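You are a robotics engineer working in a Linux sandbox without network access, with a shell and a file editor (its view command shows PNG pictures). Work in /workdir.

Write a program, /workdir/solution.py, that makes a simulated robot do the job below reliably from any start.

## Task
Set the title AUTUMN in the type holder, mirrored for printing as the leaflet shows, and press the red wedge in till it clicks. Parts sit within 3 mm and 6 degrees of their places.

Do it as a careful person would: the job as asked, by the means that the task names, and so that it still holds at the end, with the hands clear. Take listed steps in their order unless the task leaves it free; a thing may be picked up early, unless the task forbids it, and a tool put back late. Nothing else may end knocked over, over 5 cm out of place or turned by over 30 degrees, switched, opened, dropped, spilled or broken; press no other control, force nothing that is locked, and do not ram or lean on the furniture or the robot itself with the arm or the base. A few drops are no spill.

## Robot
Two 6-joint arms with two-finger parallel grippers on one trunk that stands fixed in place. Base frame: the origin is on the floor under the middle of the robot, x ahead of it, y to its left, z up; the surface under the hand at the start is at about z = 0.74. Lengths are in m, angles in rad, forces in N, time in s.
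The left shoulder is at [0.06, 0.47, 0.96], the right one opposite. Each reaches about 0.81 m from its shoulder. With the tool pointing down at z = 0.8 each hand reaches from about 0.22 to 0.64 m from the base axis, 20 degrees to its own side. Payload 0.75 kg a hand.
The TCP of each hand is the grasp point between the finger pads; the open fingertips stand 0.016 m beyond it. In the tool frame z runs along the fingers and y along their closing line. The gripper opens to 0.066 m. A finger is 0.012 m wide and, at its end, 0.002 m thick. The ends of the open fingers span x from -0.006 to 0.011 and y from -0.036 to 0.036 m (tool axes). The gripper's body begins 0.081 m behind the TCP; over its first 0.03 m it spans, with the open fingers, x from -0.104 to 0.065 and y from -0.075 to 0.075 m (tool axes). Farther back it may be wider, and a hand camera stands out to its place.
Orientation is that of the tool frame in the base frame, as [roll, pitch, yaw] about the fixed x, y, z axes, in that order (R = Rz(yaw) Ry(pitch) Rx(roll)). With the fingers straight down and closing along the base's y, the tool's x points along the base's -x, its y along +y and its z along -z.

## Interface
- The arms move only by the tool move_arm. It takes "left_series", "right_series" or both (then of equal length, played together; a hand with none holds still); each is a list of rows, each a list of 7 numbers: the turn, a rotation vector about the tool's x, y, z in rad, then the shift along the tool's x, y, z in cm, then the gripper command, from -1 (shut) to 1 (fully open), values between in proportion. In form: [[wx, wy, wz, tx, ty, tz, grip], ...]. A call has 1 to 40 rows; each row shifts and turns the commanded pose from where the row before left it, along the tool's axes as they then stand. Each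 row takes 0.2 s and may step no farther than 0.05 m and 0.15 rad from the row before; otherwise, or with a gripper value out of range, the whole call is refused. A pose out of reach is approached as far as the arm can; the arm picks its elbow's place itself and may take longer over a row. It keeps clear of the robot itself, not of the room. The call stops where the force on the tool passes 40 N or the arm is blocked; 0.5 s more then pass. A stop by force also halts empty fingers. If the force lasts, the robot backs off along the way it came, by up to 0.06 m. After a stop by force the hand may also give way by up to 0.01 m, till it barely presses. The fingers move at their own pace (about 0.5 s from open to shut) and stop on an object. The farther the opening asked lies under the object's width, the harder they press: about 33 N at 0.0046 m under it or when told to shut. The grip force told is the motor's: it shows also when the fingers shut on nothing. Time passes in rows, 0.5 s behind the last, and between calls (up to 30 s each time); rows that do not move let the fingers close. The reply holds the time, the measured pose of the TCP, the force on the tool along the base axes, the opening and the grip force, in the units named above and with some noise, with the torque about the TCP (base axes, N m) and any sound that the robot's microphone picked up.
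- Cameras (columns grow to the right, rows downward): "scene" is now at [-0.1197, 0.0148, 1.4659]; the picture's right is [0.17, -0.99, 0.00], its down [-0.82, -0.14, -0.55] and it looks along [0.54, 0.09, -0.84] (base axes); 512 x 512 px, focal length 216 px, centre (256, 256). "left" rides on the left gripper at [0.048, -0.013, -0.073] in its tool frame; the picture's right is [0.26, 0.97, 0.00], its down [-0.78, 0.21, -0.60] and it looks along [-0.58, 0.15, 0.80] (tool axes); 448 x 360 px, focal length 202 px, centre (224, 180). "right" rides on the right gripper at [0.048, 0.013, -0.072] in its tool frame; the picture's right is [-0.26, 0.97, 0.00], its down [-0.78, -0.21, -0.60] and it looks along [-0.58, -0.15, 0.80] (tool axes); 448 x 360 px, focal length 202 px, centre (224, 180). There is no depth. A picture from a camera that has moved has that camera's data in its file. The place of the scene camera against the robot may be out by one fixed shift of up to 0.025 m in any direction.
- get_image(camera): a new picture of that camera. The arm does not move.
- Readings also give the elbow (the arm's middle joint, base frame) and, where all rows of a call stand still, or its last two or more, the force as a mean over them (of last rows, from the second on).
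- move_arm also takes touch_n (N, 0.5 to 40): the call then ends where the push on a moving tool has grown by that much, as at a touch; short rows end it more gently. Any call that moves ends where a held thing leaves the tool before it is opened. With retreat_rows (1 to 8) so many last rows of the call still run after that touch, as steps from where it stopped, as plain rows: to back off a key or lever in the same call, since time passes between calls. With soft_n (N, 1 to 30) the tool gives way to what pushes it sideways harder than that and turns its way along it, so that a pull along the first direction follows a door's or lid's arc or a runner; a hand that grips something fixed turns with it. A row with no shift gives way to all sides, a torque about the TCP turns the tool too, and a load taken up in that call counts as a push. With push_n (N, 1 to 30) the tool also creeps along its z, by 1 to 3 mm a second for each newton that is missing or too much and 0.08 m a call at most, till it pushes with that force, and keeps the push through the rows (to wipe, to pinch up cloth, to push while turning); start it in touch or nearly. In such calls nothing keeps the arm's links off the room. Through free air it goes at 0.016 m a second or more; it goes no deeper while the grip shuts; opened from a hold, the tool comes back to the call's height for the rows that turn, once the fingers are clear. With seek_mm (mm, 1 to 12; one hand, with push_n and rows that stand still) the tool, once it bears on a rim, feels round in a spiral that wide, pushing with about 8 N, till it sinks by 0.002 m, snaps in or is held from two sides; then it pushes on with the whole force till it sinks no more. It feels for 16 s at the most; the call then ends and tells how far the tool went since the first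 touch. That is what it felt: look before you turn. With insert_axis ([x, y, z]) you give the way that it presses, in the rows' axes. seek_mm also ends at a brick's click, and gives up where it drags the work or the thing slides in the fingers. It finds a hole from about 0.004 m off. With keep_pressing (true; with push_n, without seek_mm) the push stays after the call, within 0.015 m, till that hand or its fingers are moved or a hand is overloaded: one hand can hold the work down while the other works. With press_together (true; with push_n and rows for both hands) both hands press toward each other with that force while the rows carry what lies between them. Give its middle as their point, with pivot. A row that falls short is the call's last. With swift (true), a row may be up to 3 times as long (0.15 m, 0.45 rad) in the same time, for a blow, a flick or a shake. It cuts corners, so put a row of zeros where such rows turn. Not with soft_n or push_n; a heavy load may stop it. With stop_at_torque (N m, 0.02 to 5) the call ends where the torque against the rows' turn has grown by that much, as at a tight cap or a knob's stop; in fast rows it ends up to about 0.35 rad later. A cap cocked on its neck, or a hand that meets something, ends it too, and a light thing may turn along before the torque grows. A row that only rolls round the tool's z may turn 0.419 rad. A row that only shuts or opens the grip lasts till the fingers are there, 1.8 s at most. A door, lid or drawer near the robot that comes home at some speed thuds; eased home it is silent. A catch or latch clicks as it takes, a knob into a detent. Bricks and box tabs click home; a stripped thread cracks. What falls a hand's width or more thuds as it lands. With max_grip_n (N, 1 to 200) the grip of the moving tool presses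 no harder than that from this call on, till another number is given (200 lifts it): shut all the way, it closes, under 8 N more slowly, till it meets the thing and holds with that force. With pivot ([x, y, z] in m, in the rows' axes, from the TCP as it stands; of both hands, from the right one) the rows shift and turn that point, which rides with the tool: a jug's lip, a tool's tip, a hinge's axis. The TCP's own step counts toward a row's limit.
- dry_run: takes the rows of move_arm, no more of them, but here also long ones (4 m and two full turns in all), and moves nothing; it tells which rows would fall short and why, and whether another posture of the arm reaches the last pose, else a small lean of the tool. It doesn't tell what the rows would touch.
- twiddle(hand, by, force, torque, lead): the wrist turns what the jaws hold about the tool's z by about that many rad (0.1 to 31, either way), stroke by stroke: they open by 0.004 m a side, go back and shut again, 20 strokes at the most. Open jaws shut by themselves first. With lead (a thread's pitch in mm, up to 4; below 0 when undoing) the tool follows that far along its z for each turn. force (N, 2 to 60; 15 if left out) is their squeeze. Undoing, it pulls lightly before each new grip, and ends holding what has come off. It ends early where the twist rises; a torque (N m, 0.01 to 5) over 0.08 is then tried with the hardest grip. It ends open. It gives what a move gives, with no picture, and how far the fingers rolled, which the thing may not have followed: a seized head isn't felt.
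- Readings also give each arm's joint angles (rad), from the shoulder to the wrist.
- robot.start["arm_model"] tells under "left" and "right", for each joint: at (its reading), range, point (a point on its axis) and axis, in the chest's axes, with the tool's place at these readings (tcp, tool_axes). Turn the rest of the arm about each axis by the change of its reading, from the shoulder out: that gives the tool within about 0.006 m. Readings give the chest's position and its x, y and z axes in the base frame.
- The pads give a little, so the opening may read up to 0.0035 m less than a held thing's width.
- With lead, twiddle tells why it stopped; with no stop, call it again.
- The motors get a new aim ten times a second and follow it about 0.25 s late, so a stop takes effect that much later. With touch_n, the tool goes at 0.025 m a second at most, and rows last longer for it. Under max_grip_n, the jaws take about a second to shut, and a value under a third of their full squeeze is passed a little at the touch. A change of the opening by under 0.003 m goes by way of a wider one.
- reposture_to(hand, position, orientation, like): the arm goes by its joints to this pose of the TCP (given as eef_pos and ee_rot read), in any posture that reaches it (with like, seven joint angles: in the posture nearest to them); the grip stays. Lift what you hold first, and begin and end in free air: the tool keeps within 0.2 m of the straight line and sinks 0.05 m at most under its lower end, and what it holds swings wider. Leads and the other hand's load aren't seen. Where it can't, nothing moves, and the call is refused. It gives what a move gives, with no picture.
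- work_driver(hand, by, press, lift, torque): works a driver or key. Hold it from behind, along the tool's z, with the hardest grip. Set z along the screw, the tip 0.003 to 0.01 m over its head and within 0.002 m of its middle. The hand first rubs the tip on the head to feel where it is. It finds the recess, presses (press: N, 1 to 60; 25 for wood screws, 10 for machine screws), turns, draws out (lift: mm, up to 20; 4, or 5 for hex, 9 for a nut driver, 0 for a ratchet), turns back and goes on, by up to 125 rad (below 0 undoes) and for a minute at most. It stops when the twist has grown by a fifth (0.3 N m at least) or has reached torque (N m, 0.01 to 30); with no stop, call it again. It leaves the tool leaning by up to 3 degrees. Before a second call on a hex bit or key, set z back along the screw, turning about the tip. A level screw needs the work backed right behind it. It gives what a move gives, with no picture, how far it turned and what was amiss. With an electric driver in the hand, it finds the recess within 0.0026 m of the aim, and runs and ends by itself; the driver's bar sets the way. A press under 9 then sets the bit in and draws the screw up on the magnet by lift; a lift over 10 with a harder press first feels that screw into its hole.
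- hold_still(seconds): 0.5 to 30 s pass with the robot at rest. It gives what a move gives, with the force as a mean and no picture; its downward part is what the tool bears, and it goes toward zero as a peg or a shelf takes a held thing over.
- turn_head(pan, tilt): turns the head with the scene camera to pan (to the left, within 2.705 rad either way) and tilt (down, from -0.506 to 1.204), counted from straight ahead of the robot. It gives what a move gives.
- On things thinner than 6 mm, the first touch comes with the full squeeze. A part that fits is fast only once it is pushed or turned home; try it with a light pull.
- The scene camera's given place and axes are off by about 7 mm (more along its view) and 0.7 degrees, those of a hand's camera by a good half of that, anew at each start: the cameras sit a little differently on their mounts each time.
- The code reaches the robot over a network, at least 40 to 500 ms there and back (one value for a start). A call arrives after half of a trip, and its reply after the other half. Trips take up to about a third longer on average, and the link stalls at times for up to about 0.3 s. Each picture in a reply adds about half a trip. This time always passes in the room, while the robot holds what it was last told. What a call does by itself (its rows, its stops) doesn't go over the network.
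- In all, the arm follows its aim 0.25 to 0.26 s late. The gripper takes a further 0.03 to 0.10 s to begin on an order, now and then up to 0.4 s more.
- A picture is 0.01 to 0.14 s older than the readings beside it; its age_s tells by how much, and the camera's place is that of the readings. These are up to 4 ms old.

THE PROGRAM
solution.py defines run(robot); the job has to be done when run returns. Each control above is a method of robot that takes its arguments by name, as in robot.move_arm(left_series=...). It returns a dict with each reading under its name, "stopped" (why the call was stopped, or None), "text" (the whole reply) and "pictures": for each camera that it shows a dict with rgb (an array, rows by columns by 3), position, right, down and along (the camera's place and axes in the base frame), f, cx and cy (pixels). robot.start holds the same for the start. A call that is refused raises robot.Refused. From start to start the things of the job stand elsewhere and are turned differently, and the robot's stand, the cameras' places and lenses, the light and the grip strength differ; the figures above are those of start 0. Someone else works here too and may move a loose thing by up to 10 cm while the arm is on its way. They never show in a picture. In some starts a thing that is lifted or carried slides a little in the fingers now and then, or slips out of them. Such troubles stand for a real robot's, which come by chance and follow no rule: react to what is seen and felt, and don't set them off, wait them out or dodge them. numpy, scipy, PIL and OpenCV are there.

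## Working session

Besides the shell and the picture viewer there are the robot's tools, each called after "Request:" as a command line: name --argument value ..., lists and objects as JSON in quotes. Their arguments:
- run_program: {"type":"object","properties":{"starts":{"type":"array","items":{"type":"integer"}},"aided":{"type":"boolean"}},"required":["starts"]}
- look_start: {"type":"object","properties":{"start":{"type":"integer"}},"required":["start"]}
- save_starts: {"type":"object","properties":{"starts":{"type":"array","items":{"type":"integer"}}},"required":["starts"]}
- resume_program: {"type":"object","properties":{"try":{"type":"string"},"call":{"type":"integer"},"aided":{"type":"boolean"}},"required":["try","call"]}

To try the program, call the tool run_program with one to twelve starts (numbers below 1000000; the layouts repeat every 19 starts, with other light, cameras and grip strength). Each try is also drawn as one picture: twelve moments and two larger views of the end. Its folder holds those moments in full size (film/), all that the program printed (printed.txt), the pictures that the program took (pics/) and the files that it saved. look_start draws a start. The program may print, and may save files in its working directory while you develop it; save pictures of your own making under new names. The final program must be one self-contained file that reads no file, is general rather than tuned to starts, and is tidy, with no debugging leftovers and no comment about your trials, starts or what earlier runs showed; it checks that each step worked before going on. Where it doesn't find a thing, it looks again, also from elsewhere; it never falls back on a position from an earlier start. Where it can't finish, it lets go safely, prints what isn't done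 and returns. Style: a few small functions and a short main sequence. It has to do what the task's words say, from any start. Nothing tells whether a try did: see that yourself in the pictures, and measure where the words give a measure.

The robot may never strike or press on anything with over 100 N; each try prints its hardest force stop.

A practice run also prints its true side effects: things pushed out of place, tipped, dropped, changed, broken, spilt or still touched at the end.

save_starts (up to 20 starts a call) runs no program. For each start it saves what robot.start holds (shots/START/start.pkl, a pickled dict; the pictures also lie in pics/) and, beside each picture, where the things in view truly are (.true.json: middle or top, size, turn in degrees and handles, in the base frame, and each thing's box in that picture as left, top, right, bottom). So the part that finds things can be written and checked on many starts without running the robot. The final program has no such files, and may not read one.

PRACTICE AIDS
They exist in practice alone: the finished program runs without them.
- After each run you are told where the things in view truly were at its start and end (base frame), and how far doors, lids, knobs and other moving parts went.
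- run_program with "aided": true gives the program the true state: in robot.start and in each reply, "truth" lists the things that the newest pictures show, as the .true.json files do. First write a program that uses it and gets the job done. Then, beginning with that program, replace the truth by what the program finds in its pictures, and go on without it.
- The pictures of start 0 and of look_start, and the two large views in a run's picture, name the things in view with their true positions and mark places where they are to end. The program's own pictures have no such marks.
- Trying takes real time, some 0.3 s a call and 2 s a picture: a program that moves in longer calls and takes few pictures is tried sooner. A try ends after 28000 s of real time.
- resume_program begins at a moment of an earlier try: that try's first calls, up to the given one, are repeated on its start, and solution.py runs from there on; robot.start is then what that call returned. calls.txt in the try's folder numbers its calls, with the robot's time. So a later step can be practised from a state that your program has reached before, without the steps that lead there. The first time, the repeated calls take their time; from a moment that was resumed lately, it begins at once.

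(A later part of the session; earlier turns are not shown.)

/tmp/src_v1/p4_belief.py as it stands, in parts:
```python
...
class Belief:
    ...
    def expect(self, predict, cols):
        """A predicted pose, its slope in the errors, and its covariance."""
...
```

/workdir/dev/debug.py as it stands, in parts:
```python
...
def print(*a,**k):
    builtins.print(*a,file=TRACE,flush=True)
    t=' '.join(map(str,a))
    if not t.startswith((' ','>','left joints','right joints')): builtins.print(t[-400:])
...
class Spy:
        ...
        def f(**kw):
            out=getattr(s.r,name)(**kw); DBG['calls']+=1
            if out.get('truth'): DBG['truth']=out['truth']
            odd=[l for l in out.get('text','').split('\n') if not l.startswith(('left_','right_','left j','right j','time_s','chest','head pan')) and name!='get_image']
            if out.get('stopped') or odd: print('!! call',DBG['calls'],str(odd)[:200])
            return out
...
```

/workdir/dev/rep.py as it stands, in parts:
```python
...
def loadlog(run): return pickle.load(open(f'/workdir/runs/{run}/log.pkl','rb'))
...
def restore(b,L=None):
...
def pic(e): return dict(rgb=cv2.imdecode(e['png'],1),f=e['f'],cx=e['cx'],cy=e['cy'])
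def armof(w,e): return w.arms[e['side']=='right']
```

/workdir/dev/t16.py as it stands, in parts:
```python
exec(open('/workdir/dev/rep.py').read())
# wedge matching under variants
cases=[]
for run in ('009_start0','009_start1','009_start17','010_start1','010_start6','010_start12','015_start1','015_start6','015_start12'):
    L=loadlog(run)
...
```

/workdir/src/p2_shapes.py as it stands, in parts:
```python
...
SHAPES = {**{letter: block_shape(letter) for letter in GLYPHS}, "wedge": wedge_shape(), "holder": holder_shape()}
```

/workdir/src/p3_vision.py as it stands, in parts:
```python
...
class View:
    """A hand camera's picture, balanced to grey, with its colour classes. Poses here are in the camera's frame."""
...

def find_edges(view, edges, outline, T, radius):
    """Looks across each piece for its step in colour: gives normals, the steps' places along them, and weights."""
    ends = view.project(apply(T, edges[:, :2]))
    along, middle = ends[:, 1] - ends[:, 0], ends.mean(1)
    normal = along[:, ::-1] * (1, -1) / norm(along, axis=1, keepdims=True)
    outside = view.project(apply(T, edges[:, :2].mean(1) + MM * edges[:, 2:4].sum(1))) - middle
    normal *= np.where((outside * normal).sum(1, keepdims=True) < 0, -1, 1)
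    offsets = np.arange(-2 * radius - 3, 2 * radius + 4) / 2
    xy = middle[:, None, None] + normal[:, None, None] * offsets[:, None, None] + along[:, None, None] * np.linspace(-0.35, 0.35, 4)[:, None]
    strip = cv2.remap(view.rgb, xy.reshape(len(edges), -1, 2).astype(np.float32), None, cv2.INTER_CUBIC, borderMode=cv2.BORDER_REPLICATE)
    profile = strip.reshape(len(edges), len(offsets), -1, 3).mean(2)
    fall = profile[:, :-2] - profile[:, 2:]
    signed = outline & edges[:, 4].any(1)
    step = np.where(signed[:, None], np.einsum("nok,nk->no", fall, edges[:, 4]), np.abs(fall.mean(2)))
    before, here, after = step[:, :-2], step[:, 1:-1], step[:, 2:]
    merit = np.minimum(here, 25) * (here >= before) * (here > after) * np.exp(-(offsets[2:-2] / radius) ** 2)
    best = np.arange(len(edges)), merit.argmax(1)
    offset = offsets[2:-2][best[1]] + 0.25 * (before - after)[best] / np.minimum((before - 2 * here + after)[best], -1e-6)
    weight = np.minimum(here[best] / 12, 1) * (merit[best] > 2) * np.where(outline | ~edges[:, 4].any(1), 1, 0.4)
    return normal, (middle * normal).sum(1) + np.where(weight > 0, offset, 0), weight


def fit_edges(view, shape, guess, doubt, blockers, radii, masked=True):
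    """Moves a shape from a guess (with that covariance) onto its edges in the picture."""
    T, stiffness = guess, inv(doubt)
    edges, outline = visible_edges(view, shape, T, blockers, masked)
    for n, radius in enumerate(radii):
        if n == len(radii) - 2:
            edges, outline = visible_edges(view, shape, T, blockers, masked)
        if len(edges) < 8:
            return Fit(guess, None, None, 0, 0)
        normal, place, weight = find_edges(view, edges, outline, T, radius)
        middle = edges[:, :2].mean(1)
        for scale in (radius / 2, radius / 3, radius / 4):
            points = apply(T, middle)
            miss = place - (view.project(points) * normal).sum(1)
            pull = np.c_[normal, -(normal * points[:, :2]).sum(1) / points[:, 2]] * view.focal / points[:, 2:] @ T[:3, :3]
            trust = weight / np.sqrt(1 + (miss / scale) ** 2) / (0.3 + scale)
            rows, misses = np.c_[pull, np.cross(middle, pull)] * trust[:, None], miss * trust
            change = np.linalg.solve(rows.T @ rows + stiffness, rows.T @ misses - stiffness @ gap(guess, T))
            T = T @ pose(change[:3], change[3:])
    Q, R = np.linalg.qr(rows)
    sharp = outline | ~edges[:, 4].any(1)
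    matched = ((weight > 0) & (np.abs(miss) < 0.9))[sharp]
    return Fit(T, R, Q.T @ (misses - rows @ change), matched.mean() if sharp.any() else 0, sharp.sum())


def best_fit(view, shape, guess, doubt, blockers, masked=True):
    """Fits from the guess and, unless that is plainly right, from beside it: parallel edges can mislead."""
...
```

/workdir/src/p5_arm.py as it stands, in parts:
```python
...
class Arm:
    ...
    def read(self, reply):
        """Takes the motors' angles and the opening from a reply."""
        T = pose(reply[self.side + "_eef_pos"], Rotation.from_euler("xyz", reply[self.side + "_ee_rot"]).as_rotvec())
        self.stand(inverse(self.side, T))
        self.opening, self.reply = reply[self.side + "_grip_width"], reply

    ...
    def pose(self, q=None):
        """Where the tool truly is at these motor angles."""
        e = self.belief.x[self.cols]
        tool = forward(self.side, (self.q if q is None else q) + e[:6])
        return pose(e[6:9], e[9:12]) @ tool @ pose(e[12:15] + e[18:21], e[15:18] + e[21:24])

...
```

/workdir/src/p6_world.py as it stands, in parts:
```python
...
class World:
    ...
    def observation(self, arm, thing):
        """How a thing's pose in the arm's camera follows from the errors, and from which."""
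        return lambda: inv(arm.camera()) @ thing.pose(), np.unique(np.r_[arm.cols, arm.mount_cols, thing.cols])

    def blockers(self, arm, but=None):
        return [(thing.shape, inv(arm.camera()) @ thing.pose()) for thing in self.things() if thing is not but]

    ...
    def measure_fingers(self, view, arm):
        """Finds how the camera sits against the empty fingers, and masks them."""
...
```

View /workdir/pics/a.png

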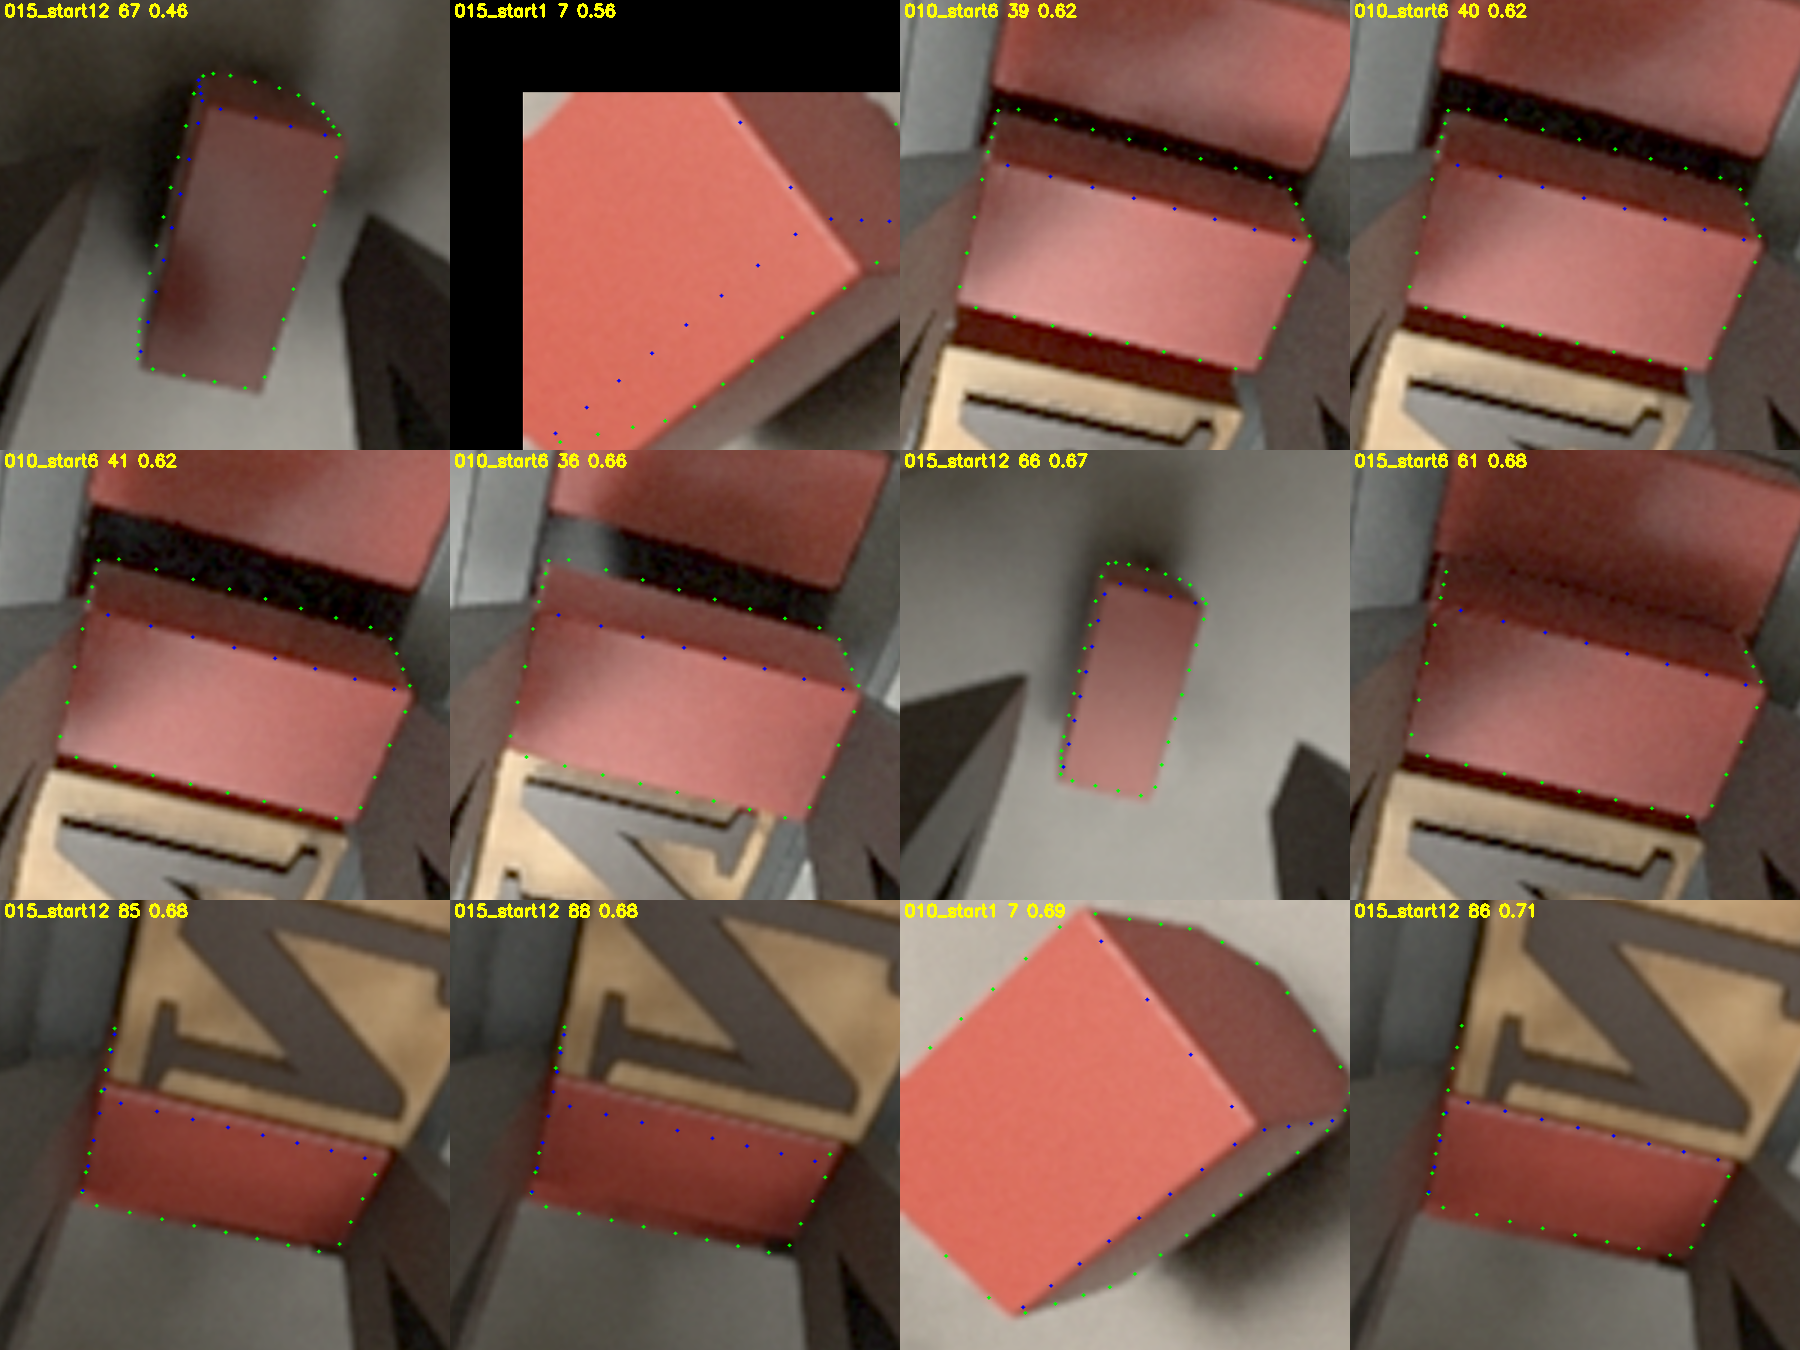

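```bash
cd /workdir; cat > dev/t17.py <<'E'
exec(open('/workdir/dev/rep.py').read())
import inspect
src=open('/workdir/src/p3_vision.py').read(); a=src.index('def find_edges'); b=src.index('def fit_edges'); base=src[a:b]
cases=[]
for run in ('009_start0','009_start1','009_start17','010_start1','010_start6','010_start12','015_start1','015_start6','015_start12'):
    L=loadlog(run)
    for e in L['log'][::1 if run[1:3]!='15' else 2]:
        w=restore(e['before']); arm=armof(w,e); v=None
        for t in w.parts:
            g,_,d=w.belief.expect(*w.observation(arm,t))
            if norm(g[:3,3])>0.25 or g[2,3]<0.04 or (t.kind!='wedge' and np.random.default_rng(len(cases)+e['n']).random()>0.3): continue
            if v is None: v=View(pic(e)); w.measure_fingers(v,arm)
            b_=w.blockers(arm,t); f=best_fit(v,t.shape,g,d,b_,t.parent is not arm)
            if f.count>15 and f.matched>0.4: cases.append((t.kind,v,g,d,b_,t.parent is not arm))
for k in (0,0.15,0.3,0.6):
    exec(base.replace('''np.einsum("nok,nk->no", fall, edges[:, 4]), np.abs''','''np.einsum("nok,nk->no", fall, edges[:, 4]) + %g*np.abs(fall.mean(2))*(edges[:,4].sum(1)>-0.1)[:,None], np.abs'''%k))
    for sel in (True,False):
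        C=[c for c in cases if (c[0]=='wedge')==sel]
        m=np.array([best_fit(v,SHAPES[kd],g,d,b_,mk).matched for kd,v,g,d,b_,mk in C])
        m2=np.array([best_fit(v,SHAPES[kd],g@pose((0.012,0.012,0),(0,0,0.5)),d,b_,mk).matched for kd,v,g,d,b_,mk in C[::3]])
        print(k,'wedge' if sel else 'block',len(m),np.percentile(m,(2,10,25,50,75)).round(2),'wrong',np.percentile(m2,(50,90,100)).round(2))
E
python dev/t17.py
```

```text
0 wedge 45 [0.62 0.67 0.75 0.84 0.88] wrong [0.   0.16 0.16]
0 block 64 [0.55 0.68 0.81 0.85 0.89] wrong [0.12 0.18 0.22]
0.15 wedge 45 [0.68 0.77 0.89 0.96 1.  ] wrong [0.08 0.16 0.16]
0.15 block 64 [0.69 0.76 0.86 0.9  0.96] wrong [0.15 0.23 0.25]
0.3 wedge 45 [0.69 0.82 0.93 0.97 1.  ] wrong [0.12 0.21 0.24]
0.3 block 64 [0.73 0.84 0.87 0.9  0.98] wrong [0.18 0.34 0.37]
0.6 wedge 45 [0.74 0.89 0.94 1.   1.  ] wrong [0.2  0.42 0.59]
0.6 block 64 [0.77 0.85 0.88 0.93 0.97] wrong [0.29 0.41 0.45]
```

```bash
cd /workdir; ls; ls src dev; wc -l src/*.py; cat src/p1*.py src/p2*.py src/p3*.py
```

```text
__pycache__
dev
pics
runs
shots
solution.py
src
start0
dev:
004_start12.txt
006_start126.txt
008_start18.txt
008_start31.txt
008_start63.txt
base.py
build.sh
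c126b.pkl
cal.py
cal2.py
cal3.py
cal4.py
debug.py
e1.py
e2.py
e3.py
e4.py
e5.py
ed.py
fing0.py
fing1.py
lib.py
m1.py
m2.py
m3.py
m4.py
rep.py
rep1.py
sheet.py
t1.py
t10.py
t11.py
t12.py
t13.py
t14.py
t15.py
t16.py
t17.py
t2.py
t3.py
t4.py
t5.py
t6.py
t7.py
t8.py
t9.py
vs.py

src:
p1_geometry.py
p2_shapes.py
p3_vision.py
p4_belief.py
p5_arm.py
p6_world.py
p7_room.py
p8_moves.py
p9_work.py
   84 src/p1_geometry.py
   96 src/p2_shapes.py
  173 src/p3_vision.py
   80 src/p4_belief.py
  127 src/p5_arm.py
  176 src/p6_world.py
   97 src/p7_room.py
   99 src/p8_moves.py
  236 src/p9_work.py
 1168 total
"""Sets the title AUTUMN, mirrored, in the type holder and presses the wedge in till it clicks.

The hand cameras measure every thing by its edges, and one Kalman filter keeps the things' poses
together with the errors of the arms' readings. Poses are 4 x 4 matrices, in metres and radians.
"""
import itertools
from collections import namedtuple

import cv2
import numpy as np
from numpy.linalg import inv, norm
from scipy.spatial.transform import Rotation

MM, DEG = 1e-3, np.pi / 180
TABLE = 0.74
TITLE = "AUTUMN"


# ---------------------------------------------------------------- geometry

def pose(shift=(0, 0, 0), turn=(0, 0, 0)):
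    T = np.eye(4)
    T[:3, :3], T[:3, 3] = cv2.Rodrigues(np.array(turn, float))[0], shift
    return T


def roll(angle):
    return pose(turn=(angle, 0, 0))


def pitch(angle):
    return pose(turn=(0, angle, 0))


def yaw(angle):
    return pose(turn=(0, 0, angle))


def gap(A, B):
    """Shift and turn that lead from pose A to pose B, in A's axes."""
    D = inv(A) @ B
    return np.r_[D[:3, 3], cv2.Rodrigues(D[:3, :3])[0].ravel()]


def apply(T, points):
    return np.asarray(points) @ T[:3, :3].T + T[:3, 3]


def grid(*axes):
    return np.stack(np.meshgrid(*axes, indexing="ij"), -1).reshape(-1, len(axes)).astype(float)


def spread(mm, deg):
    """Standard deviations of a pose, from millimetres and degrees."""
    return np.r_[np.ones(3) * mm * MM, np.ones(3) * deg * DEG]


# ---------------------------------------------------------------- the arms' kinematics

SIGN = {"left": -1, "right": 1}
UPPER_ARM, FOREARM, HAND, CRANK = 0.30594, 0.3, 0.1998, 0.1974


def shoulder(side):
    return np.array([0.06, -0.47 * SIGN[side], 0.96])


def forward(side, q):
    s = SIGN[side]
    elbow = pose(shoulder(side), (0, 0, s * q[0])) @ pitch(q[1] + CRANK) @ pose((0, 0, UPPER_ARM), (0, q[2] - CRANK, 0))
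    return elbow @ pose((0, 0, FOREARM), (0, 0, s * q[3])) @ pitch(q[4]) @ pose((0, 0, HAND), (0, 0, s * q[5]))


def inverse(side, T):
    """Joint angles for a tool pose; the elbow comes out straight where the pose is too far."""
    s, wrist = SIGN[side], T[:3, 3] - HAND * T[:3, 2] - shoulder(side)
    bend = np.arccos(np.clip((wrist @ wrist - UPPER_ARM ** 2 - FOREARM ** 2) / (2 * UPPER_ARM * FOREARM), -1, 1))
    swing = np.arctan2(wrist[1], wrist[0])
    lift = np.arccos(wrist[2] / norm(wrist)) - np.arctan2(FOREARM * np.sin(bend), UPPER_ARM + FOREARM * np.cos(bend))
    W = (yaw(swing) @ pitch(lift + bend)).T @ T
    return np.array([s * swing, lift - CRANK, bend + CRANK, s * np.arctan2(W[1, 2], W[0, 2]),
                     np.arccos(np.clip(W[2, 2], -1, 1)), s * np.arctan2(W[2, 1], -W[2, 0])])


# ---------------------------------------------------------------- shapes (given in mm)

WIDTH = dict(A=25, U=23, T=21, M=31, N=27, W=35, V=19, wedge=14)
DEPTH, BODY, TYPE_HIGH = 30, 21, 23
LEDGE, FLOOR, RAIL_TOP, RAIL_IN, RAIL_OUT, STOP, END = 14, 15, 23.3, 15.9, 23.1, 83.7, 97
WEDGE_PROFILE = [-4.4, 0, 4.4, 0, 7, 6, 7, 19.5, -7, 19.5, -7, 6]
GLYPHS = dict(
    A=[[-2, 12.6, 1.8, 12.6, 9.6, -10.5, 11.4, -10.7, 11.4, -12.5, 4.6, -12.5, 4.6, -10.7, 6.9, -10.3, 5, -4.2, -2.2, -4.2,
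        -3.9, -10.3, -1.4, -10.7, -1.4, -12.5, -10.6, -12.5, -10.6, -10.7, -8.7, -10.2], [1.3, 7.2, -1.2, -1.9, 4.1, -1.9]],
    U=[[-10, 12.5, -3, 12.5, -3, 10.6, -5.2, 10.2, -5.2, -5, -3.8, -8, -1, -9.2, 2, -8, 3.3, -5, 3.3, 10.2, 0.6, 10.6, 0.6, 12.5,
        10.3, 12.5, 10.3, 10.6, 8.4, 10.2, 8.4, -5, 6.5, -9.7, 3.5, -11.9, 0, -12.5, -3.5, -11.7, -6, -9.3, -7.5, -5, -7.5, 10.2, -10, 10.6]],
    T=[[-9.2, 12.5, 9.2, 12.5, 9.2, 5.2, 7.4, 5.2, 6.6, 9.7, 2.4, 9.7, 2.4, -10.1, 5.3, -10.6, 5.3, -12.5, -5.3, -12.5, -5.3, -10.6,
        -2.4, -10.1, -2.4, 9.7, -6.6, 9.7, -7.4, 5.2, -9.2, 5.2]],
    M=[[-14.2, 12.5, -6, 12.5, 0.2, -2.5, 5.7, 12.5, 14, 12.5, 14, 10.6, 11.2, 10, 11.2, -10, 14, -10.6, 14, -12.5, 6, -12.5, 6, -10.6,
        8.8, -10, 8.8, 6, 2, -12.5, 0.3, -12.5, -6.4, 5.8, -6.4, -10, -3.5, -10.6, -3.5, -12.5, -14.2, -12.5, -14.2, -10.6, -11.7, -10,
        -11.7, 10, -14.2, 10.6]],
    N=[[-12, 12.5, -3.5, 12.5, -3.5, 10.6, -6.3, 10, -6.3, -1.7, 4.5, 12.5, 12.2, 12.5, 12.2, 10.6, 9.1, 10, 9.1, -10, 12.2, -10.6,
        12.2, -12.5, 3.7, -12.5, 3.7, -10.6, 6.4, -10, 6.3, 6.2, -6.3, -12.5, -8.9, -12.5, -8.9, 10, -12, 10.6]],
    W=[[-16.1, 12.5, -8.4, 12.5, -8.4, 10.6, -11.2, 10, -7.9, -2, -2.9, 10.4, -0.6, 10.4, 4.7, -2, 8.8, 10, 6.2, 10.6, 6.2, 12.5,
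        16.1, 12.5, 16.1, 10.6, 14.2, 10, 7.2, -12.5, 4.8, -12.5, -0.4, 1.8, -5.4, -12.5, -7.8, -12.5, -14, 10, -16.1, 10.6]],
    V=[[-8, 12.5, -3.4, 12.5, -3.4, 10.6, -4.5, 10, -1.2, -3, 2.5, 10, 1.2, 10.6, 1.2, 12.5, 8, 12.5, 8, 10.6, 6.8, 10, 0.9, -12.5,
        -0.9, -12.5, -6.7, 10, -8, 10.6]])

# Mixes of red, green and blue that are greater inside an outline than outside; GREY: either way.
WARM, RED, INK, DARK, GREY = (0.7, 0, -0.7), (0.4, -0.8, 0.4), (-0.7, 0, 0.7), (-0.08, -0.08, -0.08), (0, 0, 0)

# edges: per short piece its two ends, the normals of its two faces and its tint. solids: boxes that hide things.
Shape = namedtuple("Shape", "edges solids corners glyph")


def edge(a, b, normal, other_normal, tint, length=4):
    ends = np.linspace(a, b, int(np.ceil(norm(np.subtract(b, a)) / length)) + 1) * MM
    return [(p, q, normal, other_normal, tint) for p, q in zip(ends, ends[1:])]


def prism(outline, low, high, tint, length=4):
    """Edge pieces of an upright prism whose outline runs clockwise."""
    points, pieces = np.reshape(outline, (-1, 2)).astype(float), []
    normals = [np.array([a[1] - b[1], b[0] - a[0], 0]) / norm(b - a) for a, b in zip(points, np.roll(points, -1, 0))]
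    for i, (a, b) in enumerate(zip(points, np.roll(points, -1, 0))):
        if norm(b - a) > 2:
            pieces += edge([*a, high], [*b, high], normals[i], (0, 0, 1), tint, length)
            pieces += edge([*a, low], [*b, low], normals[i], (0, 0, -1), tint, length)
        if high - low > 5:
            pieces += edge([*a, low], [*a, high], normals[i], normals[i - 1], tint, length)
    return pieces


def box(x, y, z, tint, length=4):
    return prism([x[0], y[0], x[0], y[1], x[1], y[1], x[1], y[0]], *z, tint, length)


def block_shape(letter):
    body = ((-WIDTH[letter] / 2, WIDTH[letter] / 2), (-DEPTH / 2, DEPTH / 2), (0, BODY))
    edges = box(*body, WARM) + [piece for line in GLYPHS[letter] for piece in prism(line, BODY, TYPE_HIGH, INK)]
    glyph = [[np.c_[np.reshape(line, (-1, 2)), np.full(len(line) // 2, z)] * MM for line in GLYPHS[letter]] for z in (BODY, TYPE_HIGH)]
    return Shape(np.array(edges), np.array([body]) * MM, grid(*body) * MM, glyph)


def wedge_shape():
    profile = np.reshape(WEDGE_PROFILE, (-1, 2))[::-1]
    edges = np.array(prism(profile, -14.5, 14.5, RED))
    edges[:, :4] = apply(roll(np.pi / 2), edges[:, :4])
    corners = np.array([(x, y, z) for x, z in profile for y in (-14.5, 14.5)])
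    return Shape(edges, np.array([((-7, 7), (-14.5, 14.5), (0, 19.5))]) * MM, corners * MM, [])


def holder_shape():
    parts = [((-END, END), (-29.6, 29.6), (0, LEDGE), GREY), ((STOP, END), (-RAIL_IN, RAIL_IN), (LEDGE, 26), WARM),
             ((-END, END), (RAIL_IN, RAIL_OUT), (LEDGE, RAIL_TOP), GREY), ((-END, -STOP), (-RAIL_IN, RAIL_IN), (LEDGE, 22.4), RED),
             ((-END, END), (-RAIL_OUT, -RAIL_IN), (LEDGE, RAIL_TOP), GREY)]
    edges = np.array([piece for part in parts for piece in box(*part, 8 if part[3] is GREY else 4)])
    off_table = edges[:, :2, 2].max(1) > 0
    return Shape(edges[off_table], np.array([part[:3] for part in parts]) * MM, grid((-END, END), (-30, 30), (0, 27)) * MM, [])


FINGER_BACK, FINGER_FRONT = ((-2.9, 0.1, 15), (-18.9, 4.5, -30)), ((7, 3.2, 15), (12.7, 14.3, -12))


def finger_points(points, opening, sign):
    """Points of one finger, given outward from its pad, in the tool's frame (mm)."""
    return (np.array(points, float) + (0, opening / MM / 2, 0)) * (1, sign, 1)


def fingers_shape(opening):
    """The lines where the fingers stand out against the table, as the hand's camera sees them."""
    edges = []
    for s in (-1, 1):
        for line, outward in ((FINGER_BACK, (0, -s, 0)), (FINGER_FRONT, (0, 0.3 * s, 1)), (((-1.4, 0, 16), (5.5, 0, 16)), (0, -s, 1))):
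            edges += edge(*finger_points(line, opening, s), outward, (0, 0, 0), DARK)
    return Shape(np.array(edges), [], None, [])


SHAPES = {**{letter: block_shape(letter) for letter in GLYPHS}, "wedge": wedge_shape(), "holder": holder_shape()}


# ---------------------------------------------------------------- measuring in one picture

Fit = namedtuple("Fit", "pose rows misses matched count")
WINDOW, PLAY = 48, 8


class View:
    """A hand camera's picture, balanced to grey, with its colour classes. Poses here are in the camera's frame."""

    def __init__(self, picture):
        rgb = picture["rgb"].astype(np.float32)
        pixels = rgb.reshape(-1, 3)[::7] + 1
        pale = pixels[np.ptp(pixels, axis=1) < 0.25 * pixels.max(1)]
        pale = pale[pale.sum(1) >= 0.6 * np.percentile(pale.sum(1), 95)]
        self.rgb = rgb / np.median(pale / pale.mean(1, keepdims=True), axis=0) * (160 / np.median(pale))
        self.rgb = self.rgb.astype(np.float32)
        self.focal, self.centre = picture["f"], np.array([picture["cx"], picture["cy"]]) - 0.5
        r, g, b = cv2.GaussianBlur(self.rgb, (0, 0), 0.6).transpose(2, 0, 1)
        self.warmth, self.redness = (r - b) / (r + 15), (r - 2 * g + b) / (r + 15)
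        self.free = np.ones(rgb.shape[:2], np.uint8)
        relief = cv2.morphologyEx(g, cv2.MORPH_GRADIENT, np.ones((3, 3)))
        self.plain = (self.warmth < 0.16) & (g > 75) & (relief < 16)

    @property
    def bare(self):
        """The pixels that show an even, pale surface."""
        return self.plain * self.free

    def project(self, points):
        return points[..., :2] / np.maximum(points[..., 2:], 0.01) * self.focal + self.centre

    def sample(self, image, pixels):
        """Values of an image at these pixels, zero outside it."""
        u, v = np.round(pixels).astype(int).T
        inside = (u > 2) & (v > 2) & (u < image.shape[1] - 3) & (v < image.shape[0] - 3)
        return image[v * inside, u * inside] * inside

    def cover(self, points, margin):
        """Rules out the pixels behind the hull of these points."""
        hull = cv2.convexHull(np.round(self.project(points)).astype(np.int32))
        cv2.fillConvexPoly(self.free, hull, 0)
        cv2.polylines(self.free, [hull], True, 0, 2 * margin + 1)


def hidden(points, blockers):
    """Which points lie behind one of the (shape, pose) pairs."""
    behind = np.zeros(len(points), bool)
    for shape, T in blockers:
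        eye, local = inv(T)[:3, 3], apply(inv(T), points)
        for solid in shape.solids:
            passes = (solid + (0.1 * MM, -0.1 * MM) - local[..., None]) / (eye - local + 1e-12)[..., None]
            behind |= np.maximum(passes.min(2).max(1), 0) < np.minimum(passes.max(2).min(1), 1)
    return behind


def visible_edges(view, shape, T, blockers, masked):
    """The edge pieces that should show, and whether each lies on an outline or is a crease."""
    edges = shape.edges
    middle = edges[:, :2].mean(1)
    front = np.einsum("nfk,nk->nf", edges[:, 2:4], inv(T)[:3, 3] - middle) > 0
    outline = (front[:, 0] != front[:, 1]) | ~edges[:, 3].any(1)
    keep = outline | (front.all(1) & (edges[:, 4, 0] >= 0))
    ends = apply(T, edges[:, :2])
    pixels = view.project(ends)
    keep &= (ends[..., 2].min(1) > 0.025) & (norm(pixels[:, 0] - pixels[:, 1], axis=1) > 1.2)
    keep &= view.sample(view.free if masked else np.ones_like(view.free), pixels.mean(1)) > 0
    keep[keep] = ~hidden(ends[keep].reshape(-1, 3), blockers + [(shape, T)]).reshape(-1, 2).any(1)
    return edges[keep], outline[keep]


def find_edges(view, edges, outline, T, radius):
    """Looks across each piece for its step in colour: gives normals, the steps' places along them, and weights."""
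    ends = view.project(apply(T, edges[:, :2]))
    along, middle = ends[:, 1] - ends[:, 0], ends.mean(1)
    normal = along[:, ::-1] * (1, -1) / norm(along, axis=1, keepdims=True)
    outside = view.project(apply(T, edges[:, :2].mean(1) + MM * edges[:, 2:4].sum(1))) - middle
    normal *= np.where((outside * normal).sum(1, keepdims=True) < 0, -1, 1)
    offsets = np.arange(-2 * radius - 3, 2 * radius + 4) / 2
    xy = middle[:, None, None] + normal[:, None, None] * offsets[:, None, None] + along[:, None, None] * np.linspace(-0.35, 0.35, 4)[:, None]
    strip = cv2.remap(view.rgb, xy.reshape(len(edges), -1, 2).astype(np.float32), None, cv2.INTER_CUBIC, borderMode=cv2.BORDER_REPLICATE)
    profile = strip.reshape(len(edges), len(offsets), -1, 3).mean(2)
    fall = profile[:, :-2] - profile[:, 2:]
    signed = outline & edges[:, 4].any(1)
    step = np.where(signed[:, None], np.einsum("nok,nk->no", fall, edges[:, 4]), np.abs(fall.mean(2)))
    before, here, after = step[:, :-2], step[:, 1:-1], step[:, 2:]
    merit = np.minimum(here, 25) * (here >= before) * (here > after) * np.exp(-(offsets[2:-2] / radius) ** 2)
    best = np.arange(len(edges)), merit.argmax(1)
    offset = offsets[2:-2][best[1]] + 0.25 * (before - after)[best] / np.minimum((before - 2 * here + after)[best], -1e-6)
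    weight = np.minimum(here[best] / 12, 1) * (merit[best] > 2) * np.where(outline | ~edges[:, 4].any(1), 1, 0.4)
    return normal, (middle * normal).sum(1) + np.where(weight > 0, offset, 0), weight


def fit_edges(view, shape, guess, doubt, blockers, radii, masked=True):
    """Moves a shape from a guess (with that covariance) onto its edges in the picture."""
    T, stiffness = guess, inv(doubt)
    edges, outline = visible_edges(view, shape, T, blockers, masked)
    for n, radius in enumerate(radii):
        if n == len(radii) - 2:
            edges, outline = visible_edges(view, shape, T, blockers, masked)
        if len(edges) < 8:
            return Fit(guess, None, None, 0, 0)
        normal, place, weight = find_edges(view, edges, outline, T, radius)
        middle = edges[:, :2].mean(1)
        for scale in (radius / 2, radius / 3, radius / 4):
            points = apply(T, middle)
            miss = place - (view.project(points) * normal).sum(1)
            pull = np.c_[normal, -(normal * points[:, :2]).sum(1) / points[:, 2]] * view.focal / points[:, 2:] @ T[:3, :3]
            trust = weight / np.sqrt(1 + (miss / scale) ** 2) / (0.3 + scale)
            rows, misses = np.c_[pull, np.cross(middle, pull)] * trust[:, None], miss * trust
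            change = np.linalg.solve(rows.T @ rows + stiffness, rows.T @ misses - stiffness @ gap(guess, T))
            T = T @ pose(change[:3], change[3:])
    Q, R = np.linalg.qr(rows)
    sharp = outline | ~edges[:, 4].any(1)
    matched = ((weight > 0) & (np.abs(miss) < 0.9))[sharp]
    return Fit(T, R, Q.T @ (misses - rows @ change), matched.mean() if sharp.any() else 0, sharp.sum())


def best_fit(view, shape, guess, doubt, blockers, masked=True):
    """Fits from the guess and, unless that is plainly right, from beside it: parallel edges can mislead."""
    doubt, fits = doubt + np.diag(spread(0.7, 0.5) ** 2), []
    for shift in ((0, 0), (0, 3), (0, -3), (3, 0), (-3, 0)):
        fits.append(fit_edges(view, shape, guess @ pose((shift[0] * MM, shift[1] * MM, 0)), doubt, blockers, (5, 4, 3, 2, 2), masked))
        if fits[-1].matched > 0.8 or fits[0].count < 15:
            break
    return max(fits, key=lambda fit: fit.matched)


def evidence(view, kind):
    """From +1 where a pixel has the colour of this kind of part to -1 where it hasn't."""
    if kind == "wedge":
        return np.clip((view.redness - 0.3) / 0.15, -1, 1)
    return np.clip(np.minimum((view.warmth - 0.31) / 0.14, (0.3 - view.redness) / 0.1), -1, 1)


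def sketch(shape, T, to_window):
    """For each pixel of a small window, its shares of the part's sides, its top and its letter."""
    def pixels(points):
        return np.round((to_window(apply(T, points)) * 3 + 1) * 16).astype(np.int32)

    canvas = np.zeros((3 * WINDOW, 3 * WINDOW, 3), np.uint8)
    cv2.fillConvexPoly(canvas, cv2.convexHull(pixels(shape.corners)), (255, 0, 0), shift=4)
    cv2.fillConvexPoly(canvas, cv2.convexHull(pixels(shape.corners[shape.corners[:, 2] > 0.015])), (0, 255, 0), shift=4)
    for layer in shape.glyph:
        cv2.fillPoly(canvas, [pixels(line) for line in layer], (0, 0, 255), shift=4)
    return cv2.resize(canvas, (WINDOW, WINDOW), interpolation=cv2.INTER_AREA).astype(np.float32) / 255


def match_sketches(view, guesses, usable):
    """Slides each (kind, pose) guess over one spot of the picture: gives (gain, kind, pose), the best first."""
    kind, T = guesses[0]
    centre = apply(T, SHAPES[kind].corners.mean(0))
    zoom = WINDOW / 0.054 * centre[2] ** 2 / view.focal / norm(centre)
    corner = view.project(centre) * zoom - WINDOW / 2
    shift = np.float32([[zoom, 0, PLAY - corner[0]], [0, zoom, PLAY - corner[1]]])
    colour, red, weight = (cv2.warpAffine(image.astype(np.float32), shift, (WINDOW + 2 * PLAY,) * 2)
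                           for image in (evidence(view, kind), view.rgb[..., 0], usable))
    light = np.clip((red / np.percentile(np.r_[red[colour * weight > 0], 1], 85) - 0.7) / 0.15, -1, 1)
    seen = np.dstack([colour, np.minimum(colour, light), -np.minimum(colour, light)]).astype(np.float32) * weight[..., None]
    found = []
    for kind, T in guesses:
        drawn = sketch(SHAPES[kind], T, lambda points: view.project(points) * zoom - corner)
        _, gain, _, best = cv2.minMaxLoc(cv2.matchTemplate(seen, drawn, cv2.TM_CCORR))
        found.append((gain, kind, pose(np.r_[np.subtract(best, PLAY) / zoom * centre[2] / view.focal, 0]) @ T))
    return sorted(found, key=lambda entry: -entry[0])


def blobs(mask, smallest=25):
    """Middles and areas of the patches of a mask."""
    mask = cv2.morphologyEx(mask.astype(np.uint8), cv2.MORPH_CLOSE, np.ones((3, 3)))
    _, _, stats, middles = cv2.connectedComponentsWithStats(mask)
    return [(middle, area) for middle, area in zip(middles[1:], stats[1:, 4]) if area >= smallest]
```

```bash
cd /workdir; cat src/p4*.py src/p5*.py
```

```text
# ---------------------------------------------------------------- what is known

class Belief:
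    """A Kalman filter over small errors; each user owns some of its columns."""

    def __init__(self):
        self.x, self.P = np.zeros(0), np.zeros((0, 0))

    def add(self, sigma):
        cols = np.arange(len(sigma)) + len(self.x)
        self.x, self.P = np.pad(self.x, (0, len(sigma))), np.pad(self.P, (0, len(sigma)))
        self.blur(cols, sigma)
        return cols

    def blur(self, cols, sigma, keep=1.0):
        """Keeps that share of these errors and adds new doubt to them."""
        self.x[cols] *= keep
        self.P[cols] *= keep
        self.P[:, cols] *= keep
        self.P[cols, cols] += np.square(sigma)

    def expect(self, predict, cols):
        """A predicted pose, its slope in the errors, and its covariance."""
        T, slope = predict(), np.zeros((6, len(self.x)))
        for col in cols:
            self.x[col] += 1e-3
            slope[:, col] = gap(T, predict()) / 1e-3
            self.x[col] -= 1e-3
        return T, slope, slope @ self.P @ slope.T

    def absorb(self, predict, cols, fit, sigma, gate=30):
        """Takes in a fitted pose, unless it is too far from the predicted one."""
        T, slope, doubt = self.expect(predict, cols)
        surprise = fit.rows @ gap(T, fit.pose) + fit.misses
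        weight = inv(fit.rows @ (doubt + np.diag(sigma ** 2)) @ fit.rows.T + np.eye(6))
        if surprise @ weight @ surprise > gate:
            return False
        link = self.P @ (fit.rows @ slope).T
        self.x += link @ weight @ surprise
        self.P -= link @ weight @ link.T
        self.P = (self.P + self.P.T) / 2
        return True


LYING = spread((6, 6, 0.1), (0.1, 0.1, 8))


class Thing:
    """The holder or a part. It rides with its parent: an arm, the holder, or nothing."""

    def __init__(self, belief, kind, T):
        self.belief, self.kind, self.own = belief, kind, belief.add(np.zeros(6))
        self.clarity, self.seen = 0, False
        self.put(T, LYING)

    @property
    def shape(self):
        return SHAPES[self.kind]

    @property
    def cols(self):
        return np.r_[self.own, self.parent.cols] if self.parent else self.own

    def put(self, T, sigma, parent=None):
        self.base, self.parent = T, parent
        self.belief.blur(self.own, sigma, keep=0)

    def local(self):
        error = self.belief.x[self.own]
        T = pose(turn=error[3:]) @ self.base
        T[:3, 3] = self.base[:3, 3] + error[:3]
        return T

    def pose(self):
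        return self.parent.pose() @ self.local() if self.parent else self.local()

    def top(self):
        return apply(self.pose(), self.shape.corners)[:, 2].max() + (TYPE_HIGH - BODY) * MM * bool(self.shape.glyph)


# ---------------------------------------------------------------- an arm

class Setback(Exception):
    """A step didn't work: look again and begin it anew."""


WOBBLE = spread(0.7, 0.3)
BACKLASH = np.array([4, 24, 7, 3, 3, 3]) / 1000
JOINT_RANGE = np.array([(-1.2, 2.4), (-1.5, 1.19), (0.35, 2.9), (-2.95, 2.95), (0.3, 2.1), (-2.95, 2.95)])


def camera_mount(side):
    s = SIGN[side]
    T = pose((0.0483, 0.013 * s, -0.0724))
    T[:3, :3] = Rotation.from_matrix([[-0.2558 * s, -0.776, -0.5767], [0.9667, -0.2053 * s, -0.1526 * s], [0, -0.5965, 0.8026]]).as_matrix()
    return T


class Arm:
    """q holds the motors' angles and aim their command. A joint sticks while aim - q lies within its backlash round sag."""

    def __init__(self, robot, side, belief):
        self.robot, self.side, self.belief = robot, side, belief
        self.cols = belief.add(np.r_[np.array([0.8, 0.6, 0.7, 2.8, 2.3, 2.3]) * DEG, spread(4, 0.1), spread(1.3, 0.3), WOBBLE])
        self.mount_cols = belief.add(spread((2.5, 2.5, 7), 0.4))
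        self.nominal_mount, self.q, self.grip, self.parked = camera_mount(side), None, 1.0, False
        self.read(robot.start)
        self.begin_anew()

    def begin_anew(self):
        """Takes the command to be where the arm stands, as it is at the start and after a stop."""
        self.aim, self.sag = self.q.copy(), np.zeros(6)

    def read(self, reply):
        """Takes the motors' angles and the opening from a reply."""
        T = pose(reply[self.side + "_eef_pos"], Rotation.from_euler("xyz", reply[self.side + "_ee_rot"]).as_rotvec())
        self.stand(inverse(self.side, T))
        self.opening, self.reply = reply[self.side + "_grip_width"], reply

    def stand(self, q):
        """Takes on new angles. The farther they are from the old, the less the passing errors stay the same."""
        if self.q is not None:
            keep = np.exp(-norm(q - self.q) / 0.7)
            self.belief.blur(self.cols[-6:], WOBBLE * np.sqrt(1 - keep ** 2) + spread(0.05, 0.02), keep)
        self.q = q

    def pose(self, q=None):
        """Where the tool truly is at these motor angles."""
        e = self.belief.x[self.cols]
        tool = forward(self.side, (self.q if q is None else q) + e[:6])
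        return pose(e[6:9], e[9:12]) @ tool @ pose(e[12:15] + e[18:21], e[15:18] + e[21:24])

    def angles(self, T):
        """The motor angles that truly bring the tool to a pose."""
        e = self.belief.x[self.cols]
        return inverse(self.side, inv(pose(e[6:9], e[9:12])) @ T @ inv(pose(e[12:15] + e[18:21], e[15:18] + e[21:24]))) - e[:6]

    def reserve(self, T):
        """How far the joints stay from their limits at a pose; below zero it is out of reach."""
        q = self.angles(T)
        return min((q - JOINT_RANGE[:, 0]).min(), (JOINT_RANGE[:, 1] - q).min())

    def mount(self):
        e = self.belief.x[self.mount_cols]
        return self.nominal_mount @ pose(e[:3], e[3:])

    def camera(self, q=None):
        return self.pose(q) @ self.mount()

    def send(self, aims, pace=0.03, **options):
        """Leads the command through these joint angles, at most `pace` metres a row, and eases into the last."""
        rows, T = [], forward(self.side, self.aim)
        for aim in aims:
            if aim is not aims[-1] and np.abs(aim - self.aim).max() < 0.004:
                continue
            count = max(norm(gap(T, forward(self.side, aim))[:3]) / pace, np.abs(aim - self.aim).sum() / 0.14)
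            shares = np.linspace(0, 1, int(count) + 2)[1:]
            if aim is aims[-1] and count > 0.3:
                shares = np.r_[shares[:-1], 1 - shares[0] * np.array([0.4, 0.1, 0])]
            for share in shares:
                change = gap(T, forward(self.side, self.aim + share * (aim - self.aim)))
                rows.append([*change[3:].tolist(), *(100 * change[:3]).tolist(), self.grip])
                T = T @ pose(change[:3], change[3:])
            self.aim = aim
        rows = rows or [[0] * 6 + [self.grip]]
        for first in range(0, len(rows), 40):
            self.read(self.robot.move_arm(**{self.side + "_series": rows[first:first + 40]}, **options))
            if self.reply["stopped"] or "out of reach" in self.reply["text"]:
                self.begin_anew()
                raise Setback(f"the {self.side} arm was stopped: {self.reply['stopped'] or 'out of reach'}")

    def take_up(self, aim, q, change):
        """How far the command must go before the joints begin on a change."""
        way = np.sign(change) * (np.abs(change) > 1e-4)
        return way * np.maximum(BACKLASH / 2 - way * (aim - q - self.sag), 0)

    def follow(self, path, pace=0.03):
        """Moves through these motor angles, taking up each joint's backlash as it turns round."""
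        aims, stretch = [self.aim], np.zeros(6)
        for start, end in zip([self.q] + path, path):
            aims.append(aims[-1] + self.take_up(aims[-1], start, end - start))
            aims.append(aims[-1] + end - start)
            stretch = np.where(stretch * (end - start) < 0, 0, stretch) + end - start
        self.send(aims, pace)
        slid = np.sign(stretch) * (stretch + self.q - path[-1]) > 0.006
        self.sag = np.where(slid, self.aim - self.q - np.sign(stretch) * BACKLASH / 2, self.sag)

    def settle(self, target, point=np.eye(4), tolerance=spread(1, 1), tries=6):
        """Creeps up on a pose of a point that rides with the tool, by the joints that promise most."""
        for left in range(tries, -1, -1):
            T = self.pose() @ point
            miss = gap(T, target) / tolerance
            if np.abs(miss).max() < 1 or not left:
                return np.abs(miss).max() < 1
            slope = np.array([gap(T, self.pose(self.q + step) @ point) / tolerance for step in np.eye(6) * 1e-3]).T / 1e-3
            choices = []
            for joints in list(itertools.product((0, 1), repeat=6))[1:]:
                change = np.linalg.lstsq(slope * joints, miss, rcond=None)[0] * joints
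                doubt = 0.08 * np.abs(self.take_up(self.aim, self.q, change)) + 0.03 * np.abs(change) + 0.001
                choices.append((np.square(slope @ change - miss).sum() + np.square(slope * joints * doubt).sum() / 2, change))
            self.follow([self.q + min(choices, key=lambda choice: choice[0])[1]], pace=0.008)

    def set_opening(self, opening):
        self.grip = float(np.clip(opening / 0.033 - 1, -1, 1))
        self.send([])
```

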